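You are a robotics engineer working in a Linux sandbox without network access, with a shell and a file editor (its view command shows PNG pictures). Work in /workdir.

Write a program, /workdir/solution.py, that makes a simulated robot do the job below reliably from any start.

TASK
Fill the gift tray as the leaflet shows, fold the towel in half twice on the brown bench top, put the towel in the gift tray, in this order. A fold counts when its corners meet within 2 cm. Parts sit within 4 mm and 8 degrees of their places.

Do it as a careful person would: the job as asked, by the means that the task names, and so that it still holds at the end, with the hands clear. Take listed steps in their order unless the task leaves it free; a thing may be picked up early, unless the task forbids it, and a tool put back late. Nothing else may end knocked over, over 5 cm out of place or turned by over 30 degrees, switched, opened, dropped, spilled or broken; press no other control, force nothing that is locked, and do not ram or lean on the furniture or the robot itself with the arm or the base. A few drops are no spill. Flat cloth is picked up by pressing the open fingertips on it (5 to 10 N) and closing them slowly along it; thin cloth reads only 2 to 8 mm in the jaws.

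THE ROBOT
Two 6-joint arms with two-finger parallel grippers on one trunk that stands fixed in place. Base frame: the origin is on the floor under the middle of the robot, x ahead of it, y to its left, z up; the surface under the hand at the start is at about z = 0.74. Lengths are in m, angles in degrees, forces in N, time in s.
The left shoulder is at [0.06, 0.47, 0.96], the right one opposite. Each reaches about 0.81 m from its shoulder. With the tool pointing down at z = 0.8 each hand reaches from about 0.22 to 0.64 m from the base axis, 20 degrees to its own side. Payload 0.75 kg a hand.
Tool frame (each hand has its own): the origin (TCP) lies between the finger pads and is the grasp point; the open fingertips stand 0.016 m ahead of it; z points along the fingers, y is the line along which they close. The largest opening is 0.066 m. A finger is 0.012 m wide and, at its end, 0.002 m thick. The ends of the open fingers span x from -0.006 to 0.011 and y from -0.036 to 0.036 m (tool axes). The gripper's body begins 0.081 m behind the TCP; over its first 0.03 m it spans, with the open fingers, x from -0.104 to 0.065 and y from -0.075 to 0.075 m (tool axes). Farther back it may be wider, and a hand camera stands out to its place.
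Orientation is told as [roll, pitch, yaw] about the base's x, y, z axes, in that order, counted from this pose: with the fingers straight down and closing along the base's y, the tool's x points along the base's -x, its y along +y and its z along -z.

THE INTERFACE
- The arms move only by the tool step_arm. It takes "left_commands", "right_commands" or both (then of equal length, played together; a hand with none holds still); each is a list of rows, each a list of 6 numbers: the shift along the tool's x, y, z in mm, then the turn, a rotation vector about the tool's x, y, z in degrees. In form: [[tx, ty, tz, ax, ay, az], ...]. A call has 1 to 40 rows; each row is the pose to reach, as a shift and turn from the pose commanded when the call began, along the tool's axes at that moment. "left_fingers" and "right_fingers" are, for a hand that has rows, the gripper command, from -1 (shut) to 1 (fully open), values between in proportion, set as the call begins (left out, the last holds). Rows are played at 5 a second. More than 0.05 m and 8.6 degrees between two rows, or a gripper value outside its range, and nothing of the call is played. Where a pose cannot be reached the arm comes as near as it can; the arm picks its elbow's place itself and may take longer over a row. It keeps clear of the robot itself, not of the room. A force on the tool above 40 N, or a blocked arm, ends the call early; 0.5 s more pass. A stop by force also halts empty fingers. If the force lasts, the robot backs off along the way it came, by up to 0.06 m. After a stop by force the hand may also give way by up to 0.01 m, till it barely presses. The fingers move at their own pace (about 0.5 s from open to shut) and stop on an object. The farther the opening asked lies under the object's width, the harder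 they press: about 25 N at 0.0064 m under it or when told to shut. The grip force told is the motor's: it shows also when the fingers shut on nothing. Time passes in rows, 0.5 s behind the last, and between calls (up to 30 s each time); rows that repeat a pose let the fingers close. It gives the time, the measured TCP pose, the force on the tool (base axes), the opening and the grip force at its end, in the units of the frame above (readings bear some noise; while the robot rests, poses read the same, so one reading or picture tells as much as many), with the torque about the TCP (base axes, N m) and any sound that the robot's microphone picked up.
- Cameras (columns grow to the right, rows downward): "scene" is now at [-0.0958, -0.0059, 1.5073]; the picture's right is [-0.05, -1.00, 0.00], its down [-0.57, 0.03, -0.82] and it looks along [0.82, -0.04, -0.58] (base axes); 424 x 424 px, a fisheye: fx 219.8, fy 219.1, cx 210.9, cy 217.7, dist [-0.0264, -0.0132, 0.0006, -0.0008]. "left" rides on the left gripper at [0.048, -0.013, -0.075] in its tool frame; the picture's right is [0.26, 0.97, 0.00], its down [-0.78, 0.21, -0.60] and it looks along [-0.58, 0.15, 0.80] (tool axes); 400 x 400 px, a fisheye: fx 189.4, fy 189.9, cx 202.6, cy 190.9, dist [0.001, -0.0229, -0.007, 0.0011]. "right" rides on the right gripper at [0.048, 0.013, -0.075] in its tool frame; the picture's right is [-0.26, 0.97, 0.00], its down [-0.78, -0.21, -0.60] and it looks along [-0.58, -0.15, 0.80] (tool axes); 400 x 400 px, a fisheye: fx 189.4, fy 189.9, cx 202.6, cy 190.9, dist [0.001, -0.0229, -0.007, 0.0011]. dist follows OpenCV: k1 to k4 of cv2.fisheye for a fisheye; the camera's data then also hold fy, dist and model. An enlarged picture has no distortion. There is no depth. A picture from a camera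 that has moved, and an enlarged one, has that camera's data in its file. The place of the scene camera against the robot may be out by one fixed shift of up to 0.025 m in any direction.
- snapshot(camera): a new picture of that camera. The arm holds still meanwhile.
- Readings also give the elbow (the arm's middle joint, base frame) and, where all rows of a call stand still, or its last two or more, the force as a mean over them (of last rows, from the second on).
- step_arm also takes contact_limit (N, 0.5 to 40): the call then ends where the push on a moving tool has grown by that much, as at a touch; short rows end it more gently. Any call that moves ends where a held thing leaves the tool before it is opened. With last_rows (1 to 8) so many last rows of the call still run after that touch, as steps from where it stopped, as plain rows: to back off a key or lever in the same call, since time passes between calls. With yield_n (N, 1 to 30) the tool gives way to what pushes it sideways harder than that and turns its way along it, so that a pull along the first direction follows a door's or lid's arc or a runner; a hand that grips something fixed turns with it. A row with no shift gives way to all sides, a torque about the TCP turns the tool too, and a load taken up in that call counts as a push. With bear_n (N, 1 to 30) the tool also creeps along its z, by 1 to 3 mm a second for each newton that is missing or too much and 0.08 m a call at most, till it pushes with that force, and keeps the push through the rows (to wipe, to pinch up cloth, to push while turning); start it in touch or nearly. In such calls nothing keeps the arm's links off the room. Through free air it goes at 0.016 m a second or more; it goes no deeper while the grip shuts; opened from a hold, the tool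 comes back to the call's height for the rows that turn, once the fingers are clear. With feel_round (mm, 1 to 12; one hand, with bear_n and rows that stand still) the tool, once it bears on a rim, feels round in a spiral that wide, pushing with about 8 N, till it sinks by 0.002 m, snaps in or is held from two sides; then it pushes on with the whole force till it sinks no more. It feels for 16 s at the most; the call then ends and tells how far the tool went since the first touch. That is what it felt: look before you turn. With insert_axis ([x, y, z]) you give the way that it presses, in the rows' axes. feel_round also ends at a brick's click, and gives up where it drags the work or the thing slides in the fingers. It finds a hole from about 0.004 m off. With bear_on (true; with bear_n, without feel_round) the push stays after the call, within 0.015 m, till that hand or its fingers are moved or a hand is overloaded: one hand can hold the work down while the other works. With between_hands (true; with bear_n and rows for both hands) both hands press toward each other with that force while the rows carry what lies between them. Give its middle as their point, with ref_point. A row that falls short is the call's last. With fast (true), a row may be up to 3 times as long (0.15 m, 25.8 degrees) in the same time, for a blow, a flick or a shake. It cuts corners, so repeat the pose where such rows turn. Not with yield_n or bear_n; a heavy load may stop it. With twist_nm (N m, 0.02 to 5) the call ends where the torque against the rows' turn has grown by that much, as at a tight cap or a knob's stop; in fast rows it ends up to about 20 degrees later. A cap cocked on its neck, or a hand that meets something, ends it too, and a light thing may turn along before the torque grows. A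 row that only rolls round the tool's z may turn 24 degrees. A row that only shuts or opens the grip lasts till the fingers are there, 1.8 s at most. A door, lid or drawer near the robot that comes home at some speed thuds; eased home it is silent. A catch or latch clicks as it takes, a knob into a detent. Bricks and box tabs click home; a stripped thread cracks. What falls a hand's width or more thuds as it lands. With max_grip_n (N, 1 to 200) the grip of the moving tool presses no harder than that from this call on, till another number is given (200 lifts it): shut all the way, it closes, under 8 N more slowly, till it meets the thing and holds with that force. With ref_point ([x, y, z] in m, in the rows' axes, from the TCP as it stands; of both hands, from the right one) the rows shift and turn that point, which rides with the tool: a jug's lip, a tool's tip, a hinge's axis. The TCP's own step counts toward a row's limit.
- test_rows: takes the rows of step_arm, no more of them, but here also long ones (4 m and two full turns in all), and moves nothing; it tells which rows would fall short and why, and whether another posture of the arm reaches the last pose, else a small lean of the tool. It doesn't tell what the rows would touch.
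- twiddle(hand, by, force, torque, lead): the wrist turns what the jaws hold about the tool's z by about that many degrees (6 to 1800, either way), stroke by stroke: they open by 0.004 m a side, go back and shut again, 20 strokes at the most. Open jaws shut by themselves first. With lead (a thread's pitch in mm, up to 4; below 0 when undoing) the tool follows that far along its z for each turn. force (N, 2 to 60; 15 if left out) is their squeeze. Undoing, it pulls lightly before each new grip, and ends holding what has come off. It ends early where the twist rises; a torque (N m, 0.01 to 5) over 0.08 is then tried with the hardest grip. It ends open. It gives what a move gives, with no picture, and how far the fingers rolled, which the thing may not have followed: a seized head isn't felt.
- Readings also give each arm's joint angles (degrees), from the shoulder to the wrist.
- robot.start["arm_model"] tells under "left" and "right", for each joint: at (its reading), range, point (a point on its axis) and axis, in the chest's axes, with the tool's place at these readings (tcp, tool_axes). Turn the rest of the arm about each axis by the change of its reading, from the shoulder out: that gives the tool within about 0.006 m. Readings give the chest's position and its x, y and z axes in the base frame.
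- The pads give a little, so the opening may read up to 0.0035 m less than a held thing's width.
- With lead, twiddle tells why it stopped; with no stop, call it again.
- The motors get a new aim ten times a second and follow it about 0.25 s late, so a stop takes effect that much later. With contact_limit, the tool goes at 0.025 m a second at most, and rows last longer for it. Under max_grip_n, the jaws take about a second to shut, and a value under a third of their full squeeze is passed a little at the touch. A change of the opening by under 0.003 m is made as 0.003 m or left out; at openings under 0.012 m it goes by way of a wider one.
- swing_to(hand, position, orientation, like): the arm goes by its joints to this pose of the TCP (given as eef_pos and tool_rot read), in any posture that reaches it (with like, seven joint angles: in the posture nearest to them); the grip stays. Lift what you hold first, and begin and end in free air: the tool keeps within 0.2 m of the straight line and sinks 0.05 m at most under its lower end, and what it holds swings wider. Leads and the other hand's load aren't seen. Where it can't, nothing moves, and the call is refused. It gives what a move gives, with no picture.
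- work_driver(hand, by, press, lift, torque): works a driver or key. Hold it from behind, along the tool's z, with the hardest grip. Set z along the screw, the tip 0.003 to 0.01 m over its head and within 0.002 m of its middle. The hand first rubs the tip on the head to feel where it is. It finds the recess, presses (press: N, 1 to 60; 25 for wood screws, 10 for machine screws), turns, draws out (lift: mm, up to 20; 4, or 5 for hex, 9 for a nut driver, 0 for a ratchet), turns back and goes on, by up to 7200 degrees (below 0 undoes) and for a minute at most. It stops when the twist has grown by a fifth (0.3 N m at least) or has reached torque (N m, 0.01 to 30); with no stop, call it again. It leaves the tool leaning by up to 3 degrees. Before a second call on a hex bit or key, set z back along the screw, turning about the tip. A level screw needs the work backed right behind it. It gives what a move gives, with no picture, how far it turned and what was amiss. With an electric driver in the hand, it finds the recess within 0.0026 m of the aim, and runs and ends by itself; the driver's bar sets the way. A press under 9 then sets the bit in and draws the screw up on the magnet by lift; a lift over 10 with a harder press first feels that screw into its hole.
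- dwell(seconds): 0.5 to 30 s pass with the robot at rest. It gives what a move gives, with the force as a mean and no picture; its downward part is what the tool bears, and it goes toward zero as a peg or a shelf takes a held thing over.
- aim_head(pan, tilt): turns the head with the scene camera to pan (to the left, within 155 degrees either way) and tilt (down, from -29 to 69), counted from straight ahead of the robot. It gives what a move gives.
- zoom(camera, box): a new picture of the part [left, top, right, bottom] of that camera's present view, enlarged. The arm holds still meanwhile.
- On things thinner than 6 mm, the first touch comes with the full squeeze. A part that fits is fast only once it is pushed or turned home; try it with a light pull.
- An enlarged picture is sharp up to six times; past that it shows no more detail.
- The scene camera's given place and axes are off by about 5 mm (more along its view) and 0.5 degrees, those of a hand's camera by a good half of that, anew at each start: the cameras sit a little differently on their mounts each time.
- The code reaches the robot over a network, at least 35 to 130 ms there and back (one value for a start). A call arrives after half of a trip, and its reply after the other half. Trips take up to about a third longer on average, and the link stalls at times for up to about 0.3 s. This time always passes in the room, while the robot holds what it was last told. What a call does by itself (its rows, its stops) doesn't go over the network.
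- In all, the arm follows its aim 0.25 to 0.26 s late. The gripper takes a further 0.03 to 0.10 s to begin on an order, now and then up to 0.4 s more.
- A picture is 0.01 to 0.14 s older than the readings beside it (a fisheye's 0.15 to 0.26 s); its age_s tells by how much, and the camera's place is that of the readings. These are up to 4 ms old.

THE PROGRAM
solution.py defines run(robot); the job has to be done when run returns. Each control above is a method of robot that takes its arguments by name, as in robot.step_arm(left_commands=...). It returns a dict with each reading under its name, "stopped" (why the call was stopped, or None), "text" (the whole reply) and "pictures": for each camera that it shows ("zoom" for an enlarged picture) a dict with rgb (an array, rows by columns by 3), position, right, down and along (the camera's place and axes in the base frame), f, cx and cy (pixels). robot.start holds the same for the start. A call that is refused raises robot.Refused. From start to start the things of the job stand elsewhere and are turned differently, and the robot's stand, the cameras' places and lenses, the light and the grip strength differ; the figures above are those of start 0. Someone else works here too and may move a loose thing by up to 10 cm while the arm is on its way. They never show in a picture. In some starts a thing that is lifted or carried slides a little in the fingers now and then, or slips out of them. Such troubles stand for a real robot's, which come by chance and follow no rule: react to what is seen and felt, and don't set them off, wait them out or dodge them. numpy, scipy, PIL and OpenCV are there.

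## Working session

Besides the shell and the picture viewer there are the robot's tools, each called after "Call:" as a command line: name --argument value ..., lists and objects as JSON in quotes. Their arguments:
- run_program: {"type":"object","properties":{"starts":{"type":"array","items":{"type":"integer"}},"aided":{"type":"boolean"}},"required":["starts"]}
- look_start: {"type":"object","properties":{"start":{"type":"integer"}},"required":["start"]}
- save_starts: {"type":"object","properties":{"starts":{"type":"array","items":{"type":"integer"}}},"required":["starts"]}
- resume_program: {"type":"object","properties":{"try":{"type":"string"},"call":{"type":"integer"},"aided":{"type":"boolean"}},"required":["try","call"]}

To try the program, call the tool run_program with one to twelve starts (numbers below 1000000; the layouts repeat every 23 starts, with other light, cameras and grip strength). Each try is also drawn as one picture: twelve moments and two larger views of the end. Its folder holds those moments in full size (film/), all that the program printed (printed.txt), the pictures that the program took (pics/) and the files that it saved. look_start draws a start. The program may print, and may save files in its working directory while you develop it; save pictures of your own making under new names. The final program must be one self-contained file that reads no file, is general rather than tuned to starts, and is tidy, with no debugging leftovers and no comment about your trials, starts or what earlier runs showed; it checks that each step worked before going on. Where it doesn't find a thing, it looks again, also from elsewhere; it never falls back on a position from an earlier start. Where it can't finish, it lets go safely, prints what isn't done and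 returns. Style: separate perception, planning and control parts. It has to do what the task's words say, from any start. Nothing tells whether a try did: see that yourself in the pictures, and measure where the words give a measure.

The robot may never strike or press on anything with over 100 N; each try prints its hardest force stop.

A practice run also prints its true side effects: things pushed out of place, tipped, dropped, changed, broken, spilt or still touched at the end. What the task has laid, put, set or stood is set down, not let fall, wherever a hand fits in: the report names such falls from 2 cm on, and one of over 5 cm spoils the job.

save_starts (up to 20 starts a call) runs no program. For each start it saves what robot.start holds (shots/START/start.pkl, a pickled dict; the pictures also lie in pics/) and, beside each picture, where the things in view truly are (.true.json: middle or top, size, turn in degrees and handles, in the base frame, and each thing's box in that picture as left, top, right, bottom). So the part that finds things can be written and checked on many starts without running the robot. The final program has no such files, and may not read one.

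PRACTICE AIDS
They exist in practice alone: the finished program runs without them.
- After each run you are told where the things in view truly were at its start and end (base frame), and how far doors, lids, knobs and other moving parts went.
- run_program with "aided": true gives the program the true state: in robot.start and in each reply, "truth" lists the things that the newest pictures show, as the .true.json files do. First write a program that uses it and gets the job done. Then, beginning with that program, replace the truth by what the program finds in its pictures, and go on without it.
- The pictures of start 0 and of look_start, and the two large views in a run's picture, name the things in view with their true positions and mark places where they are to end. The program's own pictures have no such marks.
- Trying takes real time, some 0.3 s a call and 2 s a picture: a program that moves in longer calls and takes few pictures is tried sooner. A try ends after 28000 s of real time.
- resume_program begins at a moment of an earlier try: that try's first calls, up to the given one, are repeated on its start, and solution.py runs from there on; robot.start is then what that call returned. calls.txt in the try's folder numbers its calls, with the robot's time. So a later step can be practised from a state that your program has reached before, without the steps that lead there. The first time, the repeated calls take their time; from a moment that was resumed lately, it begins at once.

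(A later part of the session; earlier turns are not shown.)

```bash
cd /workdir && cat src/00_head.py src/50_planning.py src/60_control.py
```

```text
"""Fills the gift tray, folds the towel in half twice on the bench and lays it in the tray."""

import contextlib
import copy
import dataclasses
import functools
import itertools
from dataclasses import dataclass

import cv2
import numpy as np
from scipy.ndimage import gaussian_filter1d, maximum_filter1d
from scipy.optimize import least_squares
from scipy.spatial import KDTree
from scipy.spatial.transform import Rotation


# ======================================================================================
# Planning: free space, grasps and paths
# ======================================================================================

GRIP_POINT = np.array([0.003, 0.0, 0.004])
AMPLE = 0.085
ROW_STEP, ROW_TURN = 0.03, np.radians(7.0)
PARKED = {hand: frame([0.28, 0.62 * SIDE[hand], 1.06], TOOL_DOWN) for hand in HANDS}


class Room:
    """What stands on the bench, and how far an arm stays from it."""

    def __init__(self, calibration):
        self.calibration = calibration
        self.poses, self.seated, self.bench_edge = {}, [], 0.2
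        self.still_arm = []

    def put_tray(self, pose):
        """Puts the tray, with the parts that sit in it, at a pose."""
        self.poses.update({TRAY: pose, **{part: pose @ TRAY.seat(part) for part in self.seated}})

    def seat(self, part):
        self.seated.append(part)
        self.put_tray(self.poses[TRAY])

    def changed(self, poses):
        """This room with some things moved, or gone where their pose is None."""
        room = copy.copy(self)
        room.poses = {thing: pose for thing, pose in {**self.poses, **poses}.items()
                      if pose is not None}
        return room

    def beside(self, hand, joints):
        """This room with one arm standing still in it. The arms may pass each other closely."""
        room = copy.copy(self)
        room.still_arm = [(KDTree(apply(CHAINS[hand].forward(joints), HAND_BODY)), -0.015),
                          (KDTree(forearm_points(hand, joints)), WRIST_RADIUS - 0.015)]
        return room

    def gap(self, points, without=()):
        """The least distance from the things, the bench, the robot and the next table."""
        x, y, z = points.T
        return min(self.thing_gap(points, without), z.min() - BENCH_Z,
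                   np.maximum(x - 0.17, z - 0.80).min(), np.maximum(y + 0.72, z - 0.95).min(),
                   *(tree.query(points, distance_upper_bound=AMPLE + radius)[0].min() - radius
                     for tree, radius in self.still_arm))

    def thing_gap(self, points, without=()):
        """The least distance of the points from the things on the bench, AMPLE at the most."""
        gap = AMPLE
        for thing, pose in self.poses.items():
            if thing in without:
                continue
            low, high = apply(pose, thing.bounds).min(0), apply(pose, thing.bounds).max(0)
            near = points[np.all((points > low - AMPLE) & (points < high + AMPLE), axis=1)]
            if len(near):
                gap = min(gap, thing.distance(apply(inverse(pose), near)).min())
        return float(gap)

    def reach(self, hand, tool):
        """How far the joints stay from their limits at this tool pose, in radians."""
        return CHAINS[hand].margin(self.calibration.joints(hand, tool))

    def arm_gap(self, hand, joints, shape, without=()):
        """The gap of an arm whose tool carries the points `shape`."""
        return min(self.gap(apply(self.calibration.tool(hand, joints), shape), without),
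                   self.gap(forearm_points(hand, joints), without) - WRIST_RADIUS)


def eased(count):
    """Shares of a way for `count` rows that start and end gently."""
    share = np.arange(1, count + 1) / count
    return share - 0.6 * np.sin(2 * np.pi * share) / (2 * np.pi)


def joint_line(hand, start, end, step=ROW_STEP):
    """Rows of joint angles that sweep from one posture to another."""
    poses = [CHAINS[hand].forward(start + share * (end - start)) for share in np.linspace(0, 1, 9)]
    moves = np.array([difference(b, a) for a, b in itertools.pairwise(poses)])
    count = 8 * 1.6 * max(np.linalg.norm(moves[:, :3], axis=1).max() / (1.4 * step),
                          np.linalg.norm(moves[:, 3:], axis=1).max() / ROW_TURN)
    return [start + share * (end - start) for share in eased(max(1, int(np.ceil(count))))]


def pose_line(start, end, step=ROW_STEP):
    """Tool poses along the straight line from one to another."""
    change = difference(end, start)
    count = 1.6 * max(np.linalg.norm(change[:3]) / (1.4 * step), np.linalg.norm(change[3:]) / ROW_TURN)
    return [nudged(start, share * change) for share in eased(max(1, int(np.ceil(count))))]


def plan_travel(room, hand, start, end, shape, without=()):
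    """Rows of joint angles from one posture to another that keep clear of things, or None."""
    chain = CHAINS[hand]

    def raised(joints, lift, pull):
        pose = chain.forward(joints)
        inward = unit((chain.shoulder - pose[:3, 3]) * [1.0, 1.0, 0.0])
        return chain.limited(chain.backward(shifted(pose, lift * UP + pull * inward)))

    def gap(joints):
        return room.arm_gap(hand, joints, shape, without)

    level = max(chain.forward(start)[2, 3], chain.forward(end)[2, 3])
    ends = gap(start), gap(end)
    best, best_lack = None, 0.008
    for lift, pull in ((None, 0.0), (0.0, 0.0), (0.04, 0.0), (0.08, 0.0), (0.08, 0.06),
                       (0.13, 0.03), (0.13, 0.12), (0.2, 0.1)):
        vias = [] if lift is None else [
            raised(joints, level + lift - chain.forward(joints)[2, 3], pull)
            for joints in (start, end)]
        rows = [row for a, b in itertools.pairwise([start, *vias, end])
                for row in joint_line(hand, a, b)]
        tips = np.array([chain.forward(row)[:3, 3] for row in rows])
        wanted = np.min([np.full(len(rows), 0.03)] + [
            least - 0.001 + 0.15 * np.linalg.norm(tips - chain.forward(joints)[:3, 3], axis=1)
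            for least, joints in zip(ends, (start, end))], axis=0)
        lack = max(need - gap(row) for need, row in zip(wanted, rows))
        if lack <= 0:
            return rows
        if lack < best_lack:
            best, best_lack = rows, lack
    return best


def plan_tray_views(room, hand, tray):
    """Tool poses, as different as may be, from which a hand's camera sees the tray."""
    middle = apply(tray, TRAY.middle)
    toward = bearing(middle - CHAINS[hand].shoulder)
    mount = room.calibration.mount(hand)
    sight = unit([-0.35, 0.08 * SIDE[hand], 0.93])
    wishes = ((0, 0, 0), (0, 5, 85), (0, 5, -85), (40, 30, -30), (-40, 30, 30), (0, 35, 0))
    if hand == "left":
        wishes = ((0, 30, 0), (0, 45, 60), (0, 45, -60), (-25, 20, 10))
    poses = []
    for swing, tilt, spin in np.radians(wishes):
        for distance, lean in itertools.product((0.27, 0.32, 0.38, 0.45, 0.53), (0.0, 0.2, 0.4)):
            axes = tool_axes(toward + swing, tilt + lean, spin)
            pose = frame(middle - axes @ (distance * sight + mount[:3, 3]), axes)
            joints = room.calibration.joints(hand, pose)
            if room.reach(hand, pose) > 0.1 and room.arm_gap(
                    hand, joints, gripper_points(FULL_OPENING)) > 0.039:
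                poses.append(pose)
                break
    return poses


@dataclass
class Transfer:
    """One way to carry a part. `grip` is the tool's pose in its frame as the jaws close."""
    part: Part
    hand: str
    grip: np.ndarray
    goal: np.ndarray
    cost: float
    final: bool = False


# The jaws' play on each side and the least gap from other things, when taking and when releasing.
TAKING, RELEASING = (0.010, 0.006), (0.0035, 0.003)
RELEASE_HEIGHT = 0.002


def squared(part, grip):
    """The grip once the closing jaws have turned a box to face them."""
    skew = 0.0 if part.round else wrap(bearing(grip[:3, 1]), np.pi / 2)
    return frame(axes=about_z(-skew)) @ grip


def gripped(part, grip):
    """The part's pose in the tool's frame once the jaws have shut at this grip."""
    held = inverse(squared(part, grip))
    return shifted(held, [0.0, -apply(held, grip[2, 3] * UP)[1], 0.0])


def grip_width(part, grip):
    between_jaws = part.cloud[part.cloud[:, 2] > grip[2, 3] - 0.018]
    return float(np.ptp(between_jaws @ grip[:3, 1]))


def slid(part, held, opening):
    """The part's pose in the tool's frame, slid down just far enough to fit the opening; or None."""
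    room_above = part.height + 0.016 - inverse(held)[2, 3]
    poses = (held @ frame(-slide * UP) for slide in np.arange(0.0, room_above, 0.002))
    return next((pose for pose in poses if abs(grip_width(part, inverse(pose)) - opening) < 0.006), None)


def open_for(part, grip, play):
    return round(min(FULL_OPENING, grip_width(part, grip) + 2 * play), 3)


def hover_height(part, pose, tool):
    """How far over a grasp the fingertips are well above the part."""
    return max(0.04, apply(pose, part.cloud)[:, 2].max() + 0.035 - tool[2, 3])


def grasp_cost(room, hand, part, pose, grip, purpose):
    """The cost of lowering the hand to this grip on the part at `pose`; inf if it cannot."""
    play, least_gap = purpose
    tool = pose @ grip
    column = [shifted(tool, share * hover_height(part, pose, tool) * UP) for share in (0, 0.5, 1)]
    postures = [room.calibration.joints(hand, each) for each in column[::2]]
    reach = min(map(CHAINS[hand].margin, postures))
    if reach < np.radians(3.0):
        return np.inf
    shape = gripper_points(open_for(part, grip, play))
    if part.distance(apply(grip, shape)).min() < 0.002:
        return np.inf
    gap = AMPLE
    for each in column:
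        gap = min(gap, room.gap(apply(each, shape), [part]))
        if gap < least_gap:
            return np.inf
    return (0.2 * (2 * least_gap / min(gap, 0.02)) ** 2 + 0.5 * ramp(reach, 0.35, 0.05)
            + 0.05 * postures[0][5] ** 2 + 0.1 * postures[0][3] ** 2)


def plan_transfer(room, hand, part, goals, tilts, skews=(0,)):
    """The cheapest way for a hand to take the part and stand it at one of the goals, or None."""
    pose = room.poses[part]
    yaws = np.radians(np.arange(0, 360, 15) if part.round else
                      np.add.outer([0, 90, 180, 270], skews).ravel())
    best = None
    for tilt, height in itertools.product(np.radians(tilts), part.grips):
        cost = 1.5 * tilt ** 2 + 0.25 * (height > part.grips[0])
        if best is not None and cost + 0.1 > best.cost:
            continue
        grips = [frame(height * UP, tool_axes(yaw, tilt)) @ frame(-GRIP_POINT) for yaw in yaws]
        takes = [(grasp_cost(room, hand, part, pose, grip, TAKING)
                  + 12 * max(0.0, grip_width(part, grip) - 2 * part.half.min())
                  + 4 * np.linalg.norm(difference(squared(part, grip), grip)[3:]), grip)
                 for grip in grips if grip_width(part, grip) < FULL_OPENING - 0.01]
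        takes = sorted((take for take in takes if take[0] < np.inf), key=lambda take: take[0])
        for take_cost, grip in takes[:1 if part.round else 4]:
            for goal, turn in itertools.product(goals, yaws if part.round else (0.0, np.pi)):
                goal = goal @ frame(axes=about_z(turn))
                total = cost + take_cost + grasp_cost(
                    room, hand, part, shifted(goal, RELEASE_HEIGHT * UP), squared(part, grip),
                    RELEASING)
                if total < (np.inf if best is None else best.cost):
                    best = Transfer(part, hand, grip, goal, total)
    return best


def plan_insertion(room, part):
    """A transfer by the right hand straight into the part's pocket, or None."""
    seat = room.poses[TRAY] @ TRAY.seat(part)
    plan = plan_transfer(room, "right", part, [seat], (0, 10, -10, 20, -20, 30, 40))
    return plan and dataclasses.replace(plan, final=True)


def plan_relay(room, part, spots):
    """A transfer by either hand to a free spot from where the part is easy to insert, or None."""
    start = room.poses[part][:3, 3]
    post = np.array([0.03, 0.06, 0.09])[:, None] * UP
    crowding = np.array([AMPLE - room.thing_gap(spot + post, [part]) for spot in spots])
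    spans = {hand: np.linalg.norm((spots - CHAINS[hand].shoulder)[:, :2], axis=1) for hand in HANDS}
    ways = np.linalg.norm(spots - start, axis=1)
    turns = np.radians([0] if part.round else [0, 30, 60, 90, 120, 150])
    plans = []
    for hand in HANDS:
        drawback = (12 * crowding + 0.5 * ways + 10.0 * (ways < 0.08)
                    + 8 * np.maximum(spans["right"] - 0.5, 0) + 4 * np.maximum(spans[hand] - 0.55, 0))
        for _ in range(min(4, len(spots))):
            spot = spots[np.argmin(drawback)]
            drawback[np.linalg.norm(spots - spot, axis=1) < 0.06] += 100.0
            first = plan_transfer(room, hand, part, [frame(spot, about_z(turn)) for turn in turns],
                                  (0, 15, -15, 30, 40, 50, 60, 75, 90), (0, 12, -12, 24, -24))
            if first is None:
                continue
            second = plan_insertion(room.changed({part: first.goal}), part)
            if second:
                plans.append(dataclasses.replace(first, cost=first.cost + second.cost))
                break
    return min(plans, key=lambda plan: plan.cost, default=None)


def plan_delivery(room, plan, spots):
    """A new goal for a part in the hand: its pocket if that was meant, else a free spot; or None."""
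    part, hand, grip = plan.part, plan.hand, squared(plan.part, plan.grip)
    yaws = np.radians(np.arange(0, 360, 15))
    seat = room.poses[TRAY] @ TRAY.seat(part)
    goals = [(seat @ frame(axes=about_z(yaw)), True) for yaw in yaws[::1 if part.round else 12]
             if plan.final]
    spans = np.linalg.norm((spots - CHAINS["right"].shoulder)[:, :2], axis=1)
    goals += [(frame(spot, about_z(yaw)), False)
              for spot in spots[np.argsort(np.abs(spans - 0.45))[:200:8]] for yaw in yaws[::3]]
    plans = [Transfer(part, hand, grip, goal, 5.0 * (not final) + grasp_cost(
        room, hand, part, shifted(goal, RELEASE_HEIGHT * UP), grip, RELEASING), final)
        for goal, final in goals]
    return min((plan for plan in plans if plan.cost < np.inf), key=lambda plan: plan.cost,
               default=None)


def plan_next(room, waiting, spots):
    """The next transfer. Parts that will be hard to reach in their turn are moved closer first."""
    seats = {part: room.poses[TRAY] @ TRAY.seat(part) for part in waiting}
    later = {part: room.changed({other: seats[other] for other in waiting[:index]})
             for index, part in enumerate(waiting)}
    direct = {part: plan_insertion(later[part], part) for part in waiting}
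    awkward = [part for part in waiting if direct[part] is None or direct[part].cost > 3.0]
    for part in awkward:
        relay = plan_relay(room, part, spots)
        if relay and (direct[part] is None or relay.cost < direct[part].cost - 0.5):
            return relay
    for part in awkward:
        if direct[part] or part is not waiting[0] and plan_relay(later[part], part, spots):
            continue
        others = sorted((other for other in waiting if other is not part), key=lambda other:
                        np.linalg.norm((room.poses[other] - room.poses[part])[:3, 3]))
        for blockers in (*itertools.combinations(others[:4], 1), *itertools.combinations(others[:4], 2)):
            if plan_relay(room.changed(dict.fromkeys(blockers)), part, spots):
                for blocker in blockers:
                    if relay := plan_relay(room, blocker, spots):
                        return relay
    return direct[waiting[0]]


# ======================================================================================
# Control: soft arms with friction
# ======================================================================================

class Setback(Exception):
    """A step did not work out."""


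class Slip(Setback):
    """What a hand held has left it."""


class Defeat(Exception):
    """The job cannot be finished."""


def read_pose(readings, hand):
    turn = Rotation.from_euler("xyz", readings[f"{hand}_tool_rot"], degrees=True)
    return frame(readings[f"{hand}_eef_pos"], turn.as_matrix() @ TOOL_DOWN)


class Arms:
    """Moves the arms. Their commands run ahead by what gravity and friction will take back."""

    SLACK = np.radians([0.12, 0.72, 0.33, 0.14, 0.18, 0.12])
    MOST_BIAS = np.radians([0.4, 0.8, 0.7, 0.7, 0.7, 0.7])
    CALL_ROWS, LONGEST_STEP, WIDEST_TURN = 40, 0.047, np.radians(8.2)

    def __init__(self, robot, calibration):
        self.robot, self.calibration = robot, calibration
        self.readings = robot.start
        self.lead, self.bias = ({hand: np.zeros(6) for hand in HANDS} for _ in range(2))
        self.command = {hand: self.joints(hand) - self.sag(hand, self.joints(hand)) for hand in HANDS}
        self.drag = 0.0

    def joints(self, hand):
        return CHAINS[hand].backward(read_pose(self.readings, hand))

    def tool(self, hand):
        return self.calibration.tool(hand, self.joints(hand))

    def opening(self, hand):
        return self.readings[f"{hand}_width"]

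    def push(self, hand):
        """The upward force on the tool; the joints' friction shows in it too."""
        return self.readings[f"{hand}_force"][2]

    @staticmethod
    def sag(hand, joints):
        """How far the arm's own weight bends each joint."""
        chain = CHAINS[hand]
        elbow, wrist, tool = chain.links(joints)
        levers = (np.diff([chain.shoulder, elbow, wrist, apply(tool, [0.0, 0.0, -0.1])], axis=0)
                  @ heading(chain.sign * joints[0]))
        return np.radians([0.0, levers @ [2.4, 1.55, 0.8], levers @ [0.0, 1.75, 1.0], 0.0,
                           0.8 * levers[2], 0.0])

    def _learn(self, hand):
        """Splits how far the command leads an arm at rest into friction and a lasting bias."""
        joints = self.joints(hand)
        ahead = self.command[hand] + self.sag(hand, joints) - joints
        self.lead[hand] = np.clip(ahead - self.bias[hand], -self.SLACK, self.SLACK)
        self.bias[hand] = np.clip(ahead - self.lead[hand], -self.MOST_BIAS, self.MOST_BIAS)

    def _aims(self, hand, path):
        aims, before = [], self.joints(hand)
        for joints in path:
            self.lead[hand] = np.clip(self.lead[hand] + 8 * (joints - before), -self.SLACK, self.SLACK)
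            self.bias[hand] *= np.exp(-np.abs(joints - before).max() / 0.4)
            aims.append(joints - self.sag(hand, joints) + self.lead[hand] + self.bias[hand])
            before = joints
        return aims

    def swing(self, hand, pose):
        """Swings an arm to a pose in free air. From then on its command is known exactly."""
        joints = self.calibration.joints(hand, pose)
        aim = joints - self.sag(hand, joints)
        tool = CHAINS[hand].forward(aim)
        turn = Rotation.from_matrix(tool[:3, :3] @ TOOL_DOWN).as_euler("xyz", degrees=True)
        try:
            self.readings = self.robot.swing_to(hand=hand, position=tool[:3, 3].tolist(),
                                                orientation=turn.tolist(),
                                                like=list(self.readings[f"{hand}_joint angles"]))
        except self.robot.Refused:
            return
        self.command[hand] = self.joints(hand) if self.readings["stopped"] else aim
        self._learn(hand)

    def _in_short_steps(self, aims):
        """The aims of each hand, with more put between where a step is too long."""
        ways = {hand: np.array([self.command[hand], *aims[hand]]) for hand in aims}
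        steps = np.array([[difference(b, a) for a, b in itertools.pairwise(
            map(CHAINS[hand].forward, way))] for hand, way in ways.items()])
        counts = np.ceil(np.maximum(np.linalg.norm(steps[..., :3], axis=2) / self.LONGEST_STEP,
                                    np.linalg.norm(steps[..., 3:], axis=2) / self.WIDEST_TURN)
                         .max(0) + 1e-9).astype(int)
        return {hand: [a + (b - a) * share / count
                       for (a, b), count in zip(itertools.pairwise(way), counts)
                       for share in range(1, count + 1)] for hand, way in ways.items()}

    def _play(self, aims, openings, **options):
        aims = self._in_short_steps(aims)
        for hand, opening in openings.items():
            options[f"{hand}_fingers"] = float(np.clip(2 * opening / FULL_OPENING - 1, -1, 1))
        for at in range(0, len(next(iter(aims.values()))), self.CALL_ROWS):
            for hand, way in aims.items():
                origin = inverse(CHAINS[hand].forward(self.command[hand]))
                rows = [origin @ CHAINS[hand].forward(aim) for aim in way[at:at + self.CALL_ROWS]]
                options[f"{hand}_commands"] = [
                    np.r_[1000 * row[:3, 3], np.degrees(rotation_vector(row[:3, :3]))].tolist()
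                    for row in rows]
            try:
                self.readings = self.robot.step_arm(**options)
            except self.robot.Refused as refusal:
                raise Setback(f"a move was refused: {refusal}") from None
            trouble = self.readings["stopped"] or (
                "did not get there" if "out of reach" in self.readings["text"] else None)
            for hand, way in aims.items():
                self.command[hand] = (self.joints(hand) if trouble or "bear_n" in options
                                      else way[:at + self.CALL_ROWS][-1])
            if trouble:
                raise (Slip if "left the tool" in trouble else Setback)(f"the arm {trouble}")

    def follow(self, paths, openings=None, touching=False, **options):
        """Takes each hand along its rows of joint angles, at the same time, and lets it settle."""
        swift = any(np.abs(path[-1] - [self.joints(hand), *path][-4:][0]).max() > 0.05
                    for hand, path in paths.items())
        length = max(map(len, paths.values())) + (3 if swift else 1)
        self._play({hand: self._aims(hand, [*path, *path[-1:] * (length - len(path))])
                    for hand, path in paths.items()}, openings or {}, **options)
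        if not touching:
            for hand in paths:
                self._learn(hand)

    def trace(self, paths, openings=None, touching=False, **options):
        """Takes each hand along its rows of tool poses, at the same time."""
        self.follow({hand: [self.calibration.joints(hand, pose) for pose in path]
                     for hand, path in paths.items()}, openings, touching, **options)

    def press(self, hand, opening, force, pose=None, **options):
        """Bears down on what lies under the tool and sets its opening; it may slide to a pose.

        The command then lies beyond the tool by an unknown way, so the rows are plain steps.
        """
        rows = [] if pose is None else [self.calibration.joints(hand, each)
                                        for each in pose_line(self.tool(hand), pose, 0.005)]
        rows = rows or [self.command[hand]]
        self._play({hand: rows + rows[-1:] * max(4, 7 - len(rows))}, {hand: opening}, bear_n=force,
                   insert_axis=(self.tool(hand)[:3, :3].T @ -UP).tolist(), **options)

    def line(self, hand, pose, step=ROW_STEP, touching=False):
        self.trace({hand: pose_line(self.tool(hand), pose, step)}, touching=touching)

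    def miss(self, hand, pose):
        """How far the tool is from a pose, a turn counting by its effect 5 cm away."""
        return float(np.linalg.norm(difference(pose, self.tool(hand)) * np.repeat([1.0, 0.05], 3)))

    def sink(self, hand, pose, heights, tolerance=0.0):
        """Lowers the tool toward a pose by slow steps, till it is within `tolerance` of above it.

        Steps that keep going down turn few joints back, so friction spoils them least.
        """
        self.drag = 0.0
        for height in heights:
            goal = shifted(pose, height * UP)
            self.line(hand, goal, max(0.002, 0.2 * self.miss(hand, goal)))
            self.drag = max(self.drag, self.push(hand))
            note("  sink", height, 1000 * difference(self.tool(hand), goal))
            if np.linalg.norm((goal - self.tool(hand))[:2, 3]) < tolerance:
                break

    def feel_down(self, hand, pose, heights):
        """Goes on from `sink` by short steps till something bears the tool; returns its height."""
        for height in heights:
            self.line(hand, shifted(pose, height * UP), 0.003, touching=True)
            reached = (self.tool(hand) - pose)[2, 3]
            note("  feel", height, 1000 * difference(self.tool(hand), pose), self.push(hand), self.drag)
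            if self.push(hand) > self.drag + 4.5 or reached > height + 0.006:
                break
        return reached

    def settle(self):
        """Lets the arms come to rest; a picture shows them as they were a moment before."""
        self.readings = self.robot.dwell(seconds=0.5)

    def grip(self, openings, rows=3, **options):
        """Sets the openings of the hands while the arms stand still."""
        self._play({hand: [self.command[hand]] * rows for hand in openings}, openings, **options)
```

```bash
cd /workdir && cat src/65_looking.py src/37_cloth.py; cat src/99_dev.py
```

```text
# ======================================================================================
# Control: using the cameras
# ======================================================================================

class Eyes:
    """Takes pictures and keeps the room up to date with what they show."""

    def __init__(self, robot, arms, room):
        self.robot, self.arms, self.room = robot, arms, room
        self.calibration = room.calibration
        self.lenses, self.balances = dict(robot.start["pictures"]), {}

    def _view(self, camera, picture):
        view = View(picture, self.calibration.camera(camera, reported_pose(picture)),
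                    self.balances.get(camera))
        pieces = []
        for hand in HANDS:
            joints, opening = self.arms.joints(hand), self.arms.opening(hand)
            tool = self.calibration.tool(hand, joints)
            if camera == hand:
                pieces += [apply(tool, piece) for piece in finger_pieces(opening)]
            else:
                pieces += arm_pieces(hand, CHAINS[hand].backward(tool), opening)
        return view.without(pieces, 0.008 if camera == "scene" else 0.025)

    def glance(self, camera):
        """The camera's whole view, with the robot masked out."""
        if camera in HANDS:
            self.arms.settle()
        picture = self.lenses[camera] = self.robot.snapshot(camera=camera)["pictures"][camera]
        view = self._view(camera, picture)
        self.balances.setdefault(camera, view.balance)
        return view

    def close_up(self, camera, points):
        """An enlarged view that holds these points."""
        pose = (self.calibration.camera(camera, reported_pose(self.lenses[camera]))
                if camera == "scene" else self.arms.tool(camera) @ self.calibration.mount(camera))
        wide = View(self.lenses[camera], pose)
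        at = wide.project(points)
        half = np.clip(np.ptp(at, axis=0).max() / 2 + 3, wide.size[0] / 12, wide.size[0] / 3.5)
        middle = np.clip((at.min(0) + at.max(0)) / 2, half, wide.size - half - 1)
        box = np.round(np.r_[middle - half, middle + half]).astype(int).tolist()
        return self._view(camera, self.robot.zoom(camera=camera, box=box)["pictures"]["zoom"])

    def past_parts(self, view, target=None, beyond=None):
        """The view without the parts, or without those that may hide the point `beyond`."""
        limit = np.inf if beyond is None else np.linalg.norm((beyond - view.eye)[:2])
        return view.without([piece for part in PARTS if part is not target and part in self.room.poses
                             and np.linalg.norm((self.room.poses[part][:3, 3] - view.eye)[:2]) < limit
                             for piece in placed(part, self.room.poses[part])], 0.004)

    def around(self, thing, margin):
        """Points that bound a thing and a margin round it."""
        corners = apply(self.room.poses[thing], thing.bounds)
        return np.vstack([corners + margin * way for way in circle(4)])

    def bench_spots(self, spacing):
        """Spots on the bench, outside the tray and in front of the leaflet."""
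        spots = np.array(list(itertools.product(np.arange(self.room.bench_edge, 0.86, spacing),
                                                np.arange(-0.68, 0.55, spacing), [BENCH_Z])))
        keep = np.any(np.abs(apply(inverse(self.room.poses[TRAY]), spots)[:, :2])
                      > TRAY.HALF + 0.005, axis=1)
        if LEAFLET in self.room.poses:
            keep &= LEAFLET.distance(apply(inverse(self.room.poses[LEAFLET]), spots)) > 0.008
        return spots[keep]

    def free_spots(self):
        """Spots where the scene camera sees bare bench all round."""
        view, spots = self.glance("scene"), self.bench_spots(0.02)
        ring = np.vstack([radius * circle(12) for radius in (0.02, 0.04, 0.055)])
        bare = sample(view.colour("brown") * view.open, view.project(spots[:, None] + ring))
        spots = spots[(bare.min(1) > 0.15) & (spots[:, 1] > -0.5)
                      & (spots[:, 0] > self.room.bench_edge + 0.055)]
        return spots[[self.room.thing_gap(spot + 0.02 * UP[None]) > 0.045 for spot in spots]]

    def tray_guesses(self):
        """Where the tray may be: as it was, shifted, or shifted and turned."""
        known = self.room.poses.get(TRAY)
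        if known is not None:
            yield known
            yield spot_tray(self.glance("scene"), yaw_of(known) + np.array([-0.3, 0.0, 0.3]))
        for offset in (0, 15, 30):
            yield spot_tray(self.glance("scene"), np.radians(np.arange(offset, 360, 45)))

    def find_tray(self):
        """Looks for the tray with the scene camera. Returns the close view and its free fit."""
        known = self.room.poses.get(TRAY)
        for guess in self.tray_guesses():
            if guess is not None:
                self.room.put_tray(guess)
                view = self.past_parts(self.close_up("scene", self.around(TRAY, 0.02)))
                fit = sight_tray([view], guess, 0.015, 0.015)
                note("find tray", fit and (fit.matched, fit.expected, fit.values * 1000))
                if fit is not None:
                    self.room.put_tray(fit_pose([view], TRAY, standing_at(levelled(fit.pose)),
                                                [0.01, 0.01, 0.03]).pose)
                    return view, fit
        if known is not None:
            self.room.put_tray(known)
        raise Setback("the gift tray is not to be seen")

    def follow_tray(self, view):
        """The tray's pose as a view shows it near its known place, or None."""
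        known = self.room.poses[TRAY]
        fit = fit_pose([self.past_parts(view)], TRAY, lambda v: nudged(known, v),
                       [0.006, 0.006, 0.002, 0.005, 0.005, 0.02], reaches=(8, 5, 3, 2.5, 2.5))
        note("tray", fit.matched, fit.expected, 1000 * fit.values)
        if fit.expected < 15:
            return known
        if fit.support < (0.5 if fit.expected > 60 else 0.7):
            return None
        self.room.put_tray(levelled(fit.pose))
        return fit.pose

    def find_parts(self, view, parts, spots):
        """Looks for parts that stand at any of the spots. Returns those that it does not find."""
        for part in parts:
            self.room.poses.pop(part, None)
        missing, seen = list(parts), view
        while missing:
            fits = {part: fit for part in missing if (fit := spot_standing(seen, part, spots))}
            if not fits:
                break
            best = max(fit.support for fit in fits.values())
            for part, fit in fits.items():
                if fit.support >= min(best, 0.7):
                    note("found", part.name, fit.matched, fit.expected, fit.pose[:2, 3] * 1000)
                    self.room.poses[part] = fit.pose
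                    missing.remove(part)
            seen = self.past_parts(view)
        return missing

    def follow_part(self, view, part):
        """The pose, as a hand's camera sees it, of a part that stands near its known place; or None."""
        known = self.room.poses[part]
        view = self.past_parts(view, part, known[:3, 3])
        spread = np.array([0.005, 0.005, 0.003, 0.008, 0.008, 1e-6 if part.round else 0.08])

        def place(v):
            return nudged(known, v)

        fit = max((fit_pose([view], NearPart(part), place, spread, start, (8, 5, 4, 3, 2.5, 2.5))
                   for start in (None, search_pose(view, part, place, spread))),
                  key=lambda each: each.matched)
        note("follow", part.name, fit.matched, fit.expected, 1000 * fit.values)
        if fit.support < 0.5 or fit.matched < 25 or not shows_colour(view, part, fit.pose):
            return None
        self.room.poses[part] = levelled(fit.pose)
        return fit.pose

    def held_pose(self, view, hand, part, expected, measured):
        """The pose of a held part in the tool's frame, or None.

        An `expected` pose that was `measured` stands unless the part has clearly slid.
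        """
        tool, model = view.pose @ inverse(self.calibration.mount(hand)), NearPart(part)
        spread = np.array([0.002, 0.0015, 0.0015, 0.012, 0.012, 1e-6 if part.round else 0.04, 0.0])
        spread = spread * (0.2 if measured else 1.0) + [0, 0, 0, 0, 0, 0, 0.005]

        def place(v):
            return shifted(tool @ frame(v[:3], rotation(v[3:6])) @ expected, -v[6] * UP)

        fits = [fit_pose([view], model, place, spread, [0, 0, 0, 0, 0, 0, slide], (5, 4, 3, 2.5, 2.5))
                for slide in (0.0, 0.005, 0.01, 0.016, 0.022, 0.028)[:4 if measured else 6]]
        best = max(fits, key=lambda fit: fit.support - 8 * abs(fit.values[6]))
        if measured and abs(best.values[6]) < 0.0015:
            best.pose = tool @ expected
        note("held", part.name, [(f.matched, f.expected) for f in fits], 1000 * best.values)
        return inverse(tool) @ best.pose if best.support > 0.35 and best.matched > 20 else None

    def is_seated(self, view, part):
        """Whether the view shows the part in its pocket; None if too little of it is in sight."""
        seat = self.room.poses[TRAY] @ TRAY.seat(part)
        fit = fit_pose([self.past_parts(view, part, seat[:3, 3])], UpperPart(part),
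                       lambda v: nudged(seat, v), [0.002, 0.002, 0.003, 0.03, 0.03, 0.03])
        note("seated", part.name, fit.matched, fit.expected, 1000 * fit.values)
        if fit.expected < 25:
            return None
        return fit.support > 0.45 and fit.values[2] < 0.007


# ======================================================================================
# Perception: the towel
# ======================================================================================

TOWEL_WIDTH = 0.252
SQUARE, PACKET = (0.246, 0.260), (0.252, 0.138)


@dataclass
class Line:
    """A straight stretch of an outline, with the cloth on its left."""
    point: np.ndarray
    way: np.ndarray

    @property
    def inward(self):
        return np.cross(UP, self.way)

    def crossing(self, other):
        return self.point + self.way * cross2(other.point - self.point, other.way) / cross2(self.way, other.way)


def fit_line(points, way):
    """The line through most of the points that runs roughly along `way`."""
    weights = np.ones(len(points))
    for softness in (0.006, 0.003, 0.002, 0.002):
        line = Line(weights @ points / weights.sum(), way)
        along, across = (points - line.point) @ way, (points - line.point) @ line.inward
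        slope = (weights * along) @ across / ((weights * along) @ along + 1e-9)
        way = unit(way + slope * line.inward)
        weights = 1.0 / (1.0 + ((across - slope * along) / softness) ** 2)
    return Line(line.point, way)


@dataclass
class Corner:
    """A corner of an outline, with the bearings along which the outline comes and goes."""
    point: np.ndarray
    coming: float
    going: float
    index: int

    @property
    def inward(self):
        return self.going + np.pi / 2 - wrap(self.going - self.coming) / 2

    @property
    def skew(self):
        return abs(wrap(self.going - self.coming - np.pi / 2))


@dataclass
class Hem:
    """A short edge of the towel from corner to corner, with the cloth on its left."""
    start: np.ndarray
    end: np.ndarray

    @property
    def middle(self):
        return (self.start + self.end) / 2

    @property
    def length(self):
        return float(np.linalg.norm(self.end - self.start))

    @property
    def facing(self):
        """The bearing from the edge into the cloth."""
        return wrap(bearing(self.end - self.start) + np.pi / 2)

    @property
    def site(self):
        return frame(self.middle, about_z(self.facing))


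@dataclass
class Sheet:
    """The folded towel's corners, counter-clockwise from the left one of its short edges."""
    corners: np.ndarray

    @property
    def yaw(self):
        return bearing(self.corners[2:].mean(0) - self.corners[:2].mean(0))

    @property
    def pose(self):
        return frame(self.corners.mean(0), about_z(self.yaw))

    @property
    def right_side(self):
        """The frame at the near right corner whose x points to the far right one."""
        return frame(self.corners[1], about_z(bearing(self.corners[2] - self.corners[1])))

    @property
    def sides(self):
        return np.linalg.norm(self.corners - np.roll(self.corners, -1, axis=0), axis=1)

    def moved_to(self, pose):
        return Sheet(apply(pose @ inverse(self.pose), self.corners))

    def fits(self, size):
        """Whether it is a rectangle of about this length and width."""
        diagonals = np.linalg.norm(self.corners[:2] - self.corners[2:], axis=1)
        return np.abs(self.sides - np.tile(size[::-1], 2)).max() < 0.022 and np.ptp(diagonals) < 0.03


class Outline:
    """The outline, counter-clockwise, of the towel's largest patch or of that `near` a point.

    It is taken to lie `height` over the bench, and is `sure` where nothing hides its outside.
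    """

    CELL, STEP = 0.0015, 0.002
    LOW, HIGH = np.array([0.10, -0.55]), np.array([0.95, 0.85])

    def __init__(self, view, height=0.004, near=None):
        xs, ys = (np.arange(low, high, self.CELL) for low, high in zip(self.LOW, self.HIGH))
        grid = np.stack(np.broadcast_arrays(xs, ys[:, None], BENCH_Z + height), -1).astype(np.float32)
        at = view.project(grid)
        seen = np.uint8(sample(view.open, at) > 0.99)
        cloth = np.uint8(sample(view.colour("blue"), at) > 0.3) * seen
        cloth = cv2.morphologyEx(cv2.morphologyEx(cloth, cv2.MORPH_OPEN, disc(1)), cv2.MORPH_CLOSE, disc(2))
        contours = cv2.findContours(cloth, cv2.RETR_EXTERNAL, cv2.CHAIN_APPROX_NONE)[0]
        contour = max((each for each in contours if cv2.contourArea(each) * self.CELL ** 2 > 0.0006),
                      key=cv2.contourArea if near is None else lambda each: cv2.pointPolygonTest(
                          each, ((near[:2] - self.LOW) / self.CELL).tolist(), True),
                      default=np.zeros((1, 1, 2), np.int32))
        self.area = cv2.contourArea(contour) * self.CELL ** 2
        shade = cv2.GaussianBlur(np.log(sample(view.rgb.sum(2), at) + 0.01), (0, 0), 2.0)
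        self.relief = np.hypot(*np.gradient(shade)) / self.CELL
        cells = contour[::-1 if cv2.contourArea(contour, True) < 0 else 1, 0].astype(float)
        cells = gaussian_filter1d(cells, 1.5, axis=0, mode="wrap")
        marks = np.r_[0.0, np.cumsum(np.linalg.norm(np.roll(cells, -1, axis=0) - cells, axis=1))]
        steps = np.arange(0.0, marks[-1] + 1e-9, self.STEP / self.CELL)
        cells = np.array([np.interp(steps, marks, np.r_[column, column[0]]) for column in cells.T]).T
        self.points = np.c_[self.LOW + cells * self.CELL, np.full(len(cells), BENCH_Z)]
        self.sure = sample(cv2.erode(seen, disc(3)), cells[None])[0] > 0

    def side(self, start, end, reach=0.015):
        """The line of the outline that runs near the way between two points, or None."""
        guess = Line((start + end) / 2, unit((end - start) * [1.0, 1.0, 0.0]))
        ways = unit(np.roll(self.points, -3, axis=0) - np.roll(self.points, 3, axis=0))
        offsets = self.points - guess.point
        near = (self.sure & (np.abs(offsets @ guess.way) < np.linalg.norm(end - start) / 2)
                & (np.abs(offsets @ guess.inward) < reach) & (ways @ guess.way > 0.85))
        return fit_line(self.points[near], guess.way) if near.sum() >= 6 else None

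    def corners(self, leg=0.03):
        """The corners that are about square."""
        count, span = len(self.points), int(leg / self.STEP)
        coming = self.points - np.roll(self.points, span, axis=0)
        going = np.roll(coming, -span, axis=0)
        turns = np.arctan2(cross2(coming, going), np.sum(coming * going, axis=1))
        peaks = (turns > 0.8) & (turns == maximum_filter1d(turns, 2 * span + 1, mode="wrap"))
        corners = []
        for index in np.flatnonzero(peaks):
            legs = [(index + sign * np.arange(3, span + 4)) % count for sign in (-1, 1)]
            if all(self.sure[each[:span * 2 // 3]].all() for each in legs):
                first, second = (fit_line(self.points[each[self.sure[each]]], unit(way[index]))
                                 for each, way in zip(legs, (coming, going)))
                corners.append(Corner(first.crossing(second), bearing(first.way),
                                      bearing(second.way), index))
        return [corner for corner in corners if corner.skew < 0.6
                and np.linalg.norm(corner.point - self.points[corner.index]) < 0.015]

    def stacked_corner(self, point, inward, doubt):
        """Where the sides of a square corner near a point meet, whatever steps its layers make; or None."""
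        coming, going = heading(inward + np.pi / 4), heading(inward - np.pi / 4)
        sides = [self.side(point + 0.08 * coming, point, doubt), self.side(point, point + 0.08 * going, doubt)]
        if any(side is None for side in sides) or cross2(sides[0].way, sides[1].way) < 0.9:
            return None
        return sides[0].crossing(sides[1])

    def roughness(self, points):
        """How steeply the cloth's shading changes at these points, which tells of creases."""
        return float(sample(self.relief, ((points[:, :2] - self.LOW) / self.CELL)[None]).mean())

    def hems(self, whole=True):
        """The stretches that may be a short edge with flat cloth behind it, the likeliest first.

        Each begins at a corner. Unless it is to be `whole`, the corner at its end may be tucked in.
        """
        found, corners = [], self.corners()
        for first in corners:
            ahead = np.roll(self.points, -first.index, axis=0)
            ends = [(each.point, (each.index - first.index) % len(ahead), 0.03 * each.skew) for each in corners]
            ends += [(point, 85, 0.04) for point in ahead[85:86] if not whole]
            for end, count, doubt in ends:
                hem = Hem(first.point, end)
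                if (0.19 if whole else 0.16) < hem.length < 0.28:
                    bulge = np.abs((ahead[:count] - hem.start) @ heading(hem.facing)).max()
                    rough = self.roughness(apply(hem.site, list(itertools.product(
                        np.linspace(0.02, 0.05, 7), np.linspace(-0.4, 0.4, 40) * hem.length, [0.0]))))
                    if bulge < 0.024 and rough < 10:
                        found.append((0.3 * abs(hem.length - TOWEL_WIDTH) + bulge + 0.03 * first.skew
                                      + doubt + 0.01 * rough, hem))
        return [hem for _, hem in sorted(found, key=lambda each: each[0])]

    def sheet(self, yaw):
        """The quadrangle that the outline makes, taken as turned about by `yaw`; or None."""
        box = cv2.boxPoints(cv2.minAreaRect(np.float32(self.points[:, :2])))
        box = np.c_[box, np.full(4, BENCH_Z)]
        box = np.roll(box, -np.argmin((box + np.roll(box, -1, axis=0)) @ heading(yaw)), axis=0)
        sides = [self.side(a + 0.1 * (b - a), b + 0.1 * (a - b), 0.03)
                 for a, b in zip(box, np.roll(box, -1, axis=0))]
        if any(side is None for side in sides):
            return None
        return Sheet(np.array([sides[index - 1].crossing(side) for index, side in enumerate(sides)]))


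# ---- development only ----
import pickle, traceback, time, zlib
np.set_printoptions(precision=1, suppress=True, linewidth=170)
DEV = {"log": [], "t": 0.0, "truth": {}}


def note(*a):
    print("[%d %.0fs]" % (len(DEV["log"]) - 1, DEV["t"]), *[round(float(x), 4) if isinstance(x, (float, np.floating)) else x for x in a], file=DEV.setdefault("file", None) or DEV.__setitem__("file", open("notes.txt", "w")) or DEV["file"], flush=True)


def print(*a, _print=print, **k):
    _print(*a, **k)
    if "file" not in k:
        note(*a)


def true_of(thing):
    t = DEV["truth"].get(getattr(thing, "name", "gift tray"))
    if t is None:
        return None
    return frame(np.array(t["centre"]) - thing.middle, about_z(np.radians(t["yaw"]))), t.get("tilt")


def check(thing, pose):
    t = true_of(thing)
    if t:
        note("   truth-est", getattr(thing, "name", "tray"), (apply(t[0], thing.middle) - apply(pose, thing.middle)) * 1000,
             "" if getattr(thing, "round", False) else round(np.degrees(wrap(yaw_of(t[0]) - yaw_of(pose), np.pi)), 1), "tilt", t[1])


def check_seat(part):
    t, tr = true_of(part), true_of(TRAY)
    if t and tr:
        d = inverse(tr[0] @ TRAY.seat(part)) @ t[0]
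        note("   true in seat", part.name, d[:3, 3] * 1000, "" if part.round else round(np.degrees(wrap(yaw_of(d), np.pi)), 1), "tilt", t[1])


def check_towel():
    t = DEV["truth"].get("towel")
    if t:
        note("   towel", (np.array(t["own_corners"]) * 1000 - [0, 0, 740]).round().astype(int).tolist())


def check_folds():
    t = DEV["truth"].get("towel")
    if t:
        c = np.array(t["own_corners"])[:, :2] * 1000
        note("   GAPS 14 23 | 12 34 13 24", [round(np.linalg.norm(c[a] - c[b])) for a, b in ((0, 3), (1, 2), (0, 1), (2, 3), (0, 2), (1, 3))], "open", t.get("lies_open"), "top", t.get("top_z"))


def stat(f, tag, yaw):
    f.eyes.close_up("scene", f.eyes.around(TRAY, 0.05) if tag in ("land3", "end") else box_corners((0.24, -0.15, 0.74), (0.66, 0.3, 0.8)))
    t = DEV["truth"].get("towel")
    if t:
        c = np.array(t["own_corners"]) - [0, 0, BENCH_Z]
        if "order" not in DEV and tag in ("land1", "square", "packet"):
            local = c @ about_z(yaw)
            if tag == "packet":
                DEV["order"] = list(np.argsort(c[:, 2])[[3, 0, 1, 2]])
            else:
                left, right = np.argsort(-local[:, 1]).reshape(2, 2)
                left, right = left[np.argsort(c[left, 2])], right[np.argsort(c[right, 2])]
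                DEV["order"] = [left[0], right[0], right[1], left[1]]
        c = c[DEV.get("order", [0, 1, 2, 3])]
        mm = lambda v: (np.asarray(v) @ about_z(yaw) * 1000).round().astype(int).tolist()
        o = c[1] * [1, 1, 0]
        note("STAT", tag, round(np.degrees(yaw)), "c2", (c[1] * 1000).round().astype(int).tolist(), "c1", mm(c[0] - o), "c3", mm(c[2] - o), "c4", mm(c[3] - o), "tips", [mm(f.hands.tips(h) - o - BENCH_Z * UP) for h in HANDS if f.hands.tips(h)[2] < 0.95], [f.arms.opening(h) for h in HANDS],
             "gaps", [round(1000 * np.linalg.norm((c[a] - c[b])[:2])) for a, b in ((0, 3), (1, 2), (0, 1), (2, 3), (0, 2), (1, 3))])


def check_all(place):
    for k, v in place.calibration.errors.items():
        note("calib", k, np.r_[np.degrees(v[:6]), v[6:12] * 1000, np.degrees(v[12:])] if len(v) > 6 else v * 1000)
    for thing, pose in place.room.poses.items():
        if thing is not LEAFLET:
            check(thing, pose)


class Logged:
    def __init__(self, robot):
        self.robot, self.start, self.Refused = robot, robot.start, robot.Refused
        self.keep("start", {}, robot.start)

    def keep(self, name, kw, r):
        DEV["t"] = r.get("time_s", DEV["t"])
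        for t in r.get("truth") or []:
            if "centre" in t:
                DEV["truth"][t["name"]] = t
        r = dict(r)
        r["pictures"] = {c: {**p, "rgb": cv2.imencode(".png", np.asarray(p["rgb"]))[1]} for c, p in r.get("pictures", {}).items()}
        if DEV.get("place"):
            r["errors"] = {k: v.copy() for k, v in DEV["place"].calibration.errors.items()}
            r["command"] = {k: v.copy() for k, v in DEV["place"].arms.command.items()}
            r["extra"] = copy.deepcopy(DEV.get("extra"))
            r["room"] = {getattr(k, "name", "tray"): v.copy() for k, v in DEV["place"].room.poses.items()}
        DEV["log"].append((name, kw, r))

    def __getattr__(self, name):
        def call(**kw):
            r = getattr(self.robot, name)(**kw)
            self.keep(name, copy.deepcopy(kw), r)
            return r
        return call


_init = Workplace.__init__


def _logged_init(self, robot):
    _init(self, robot)
    DEV["place"] = self


Workplace.__init__ = _logged_init
_run = run


def resumed(robot):
    state = RESUME[min(RESUME, key=lambda k: abs(k[0] - robot.start["time_s"]) + 1000 * np.abs(np.subtract(k[1], robot.start["left_eef_pos"])).sum())]
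    DEV["log"][0][2]["base"] = state
    robot.start = {**robot.start, "pictures": {c: robot.snapshot(camera=c)["pictures"][c] for c in ("scene", *HANDS)}}
    place = Workplace(robot)
    place.calibration.mounts, place.calibration.errors = state["mounts"], state["errors"]
    named = {"tray": TRAY, **{p.name: p for p in (*PARTS, LEAFLET)}}
    place.room.poses = {named[k]: v for k, v in state["room"].items() if k in named}
    place.eyes.balances = dict(state["balances"])
    place.room.seated = [p for p in PARTS if p in place.room.poses and np.linalg.norm(difference(place.room.poses[p], place.room.poses[TRAY] @ TRAY.seat(p))[:3]) < 0.015]
    if state.get("command"):
        place.arms.command = dict(state["command"])
        for hand in HANDS:
            place.arms._learn(hand)
    DEV["extra"] = state.get("extra") or {}
    place.room.bench_edge = spot_bench_edge(place.eyes.glance("scene"))
    return place


def run(robot):
    t0 = time.time()
    try:
        if robot.start["time_s"] > 1:
            experiment(resumed(Logged(robot)))
        else:
            _run(Logged(robot))
    except Exception:
        print(" | ".join(l.strip()[20:] if "File" in l else l for l in traceback.format_exc().splitlines() if "File" in l or not l.startswith(" "))[-300:])
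    finally:
        note("real", time.time() - t0, "cpu", time.process_time())
        pickle.dump(DEV["log"], open("log.pkl", "wb"))
```

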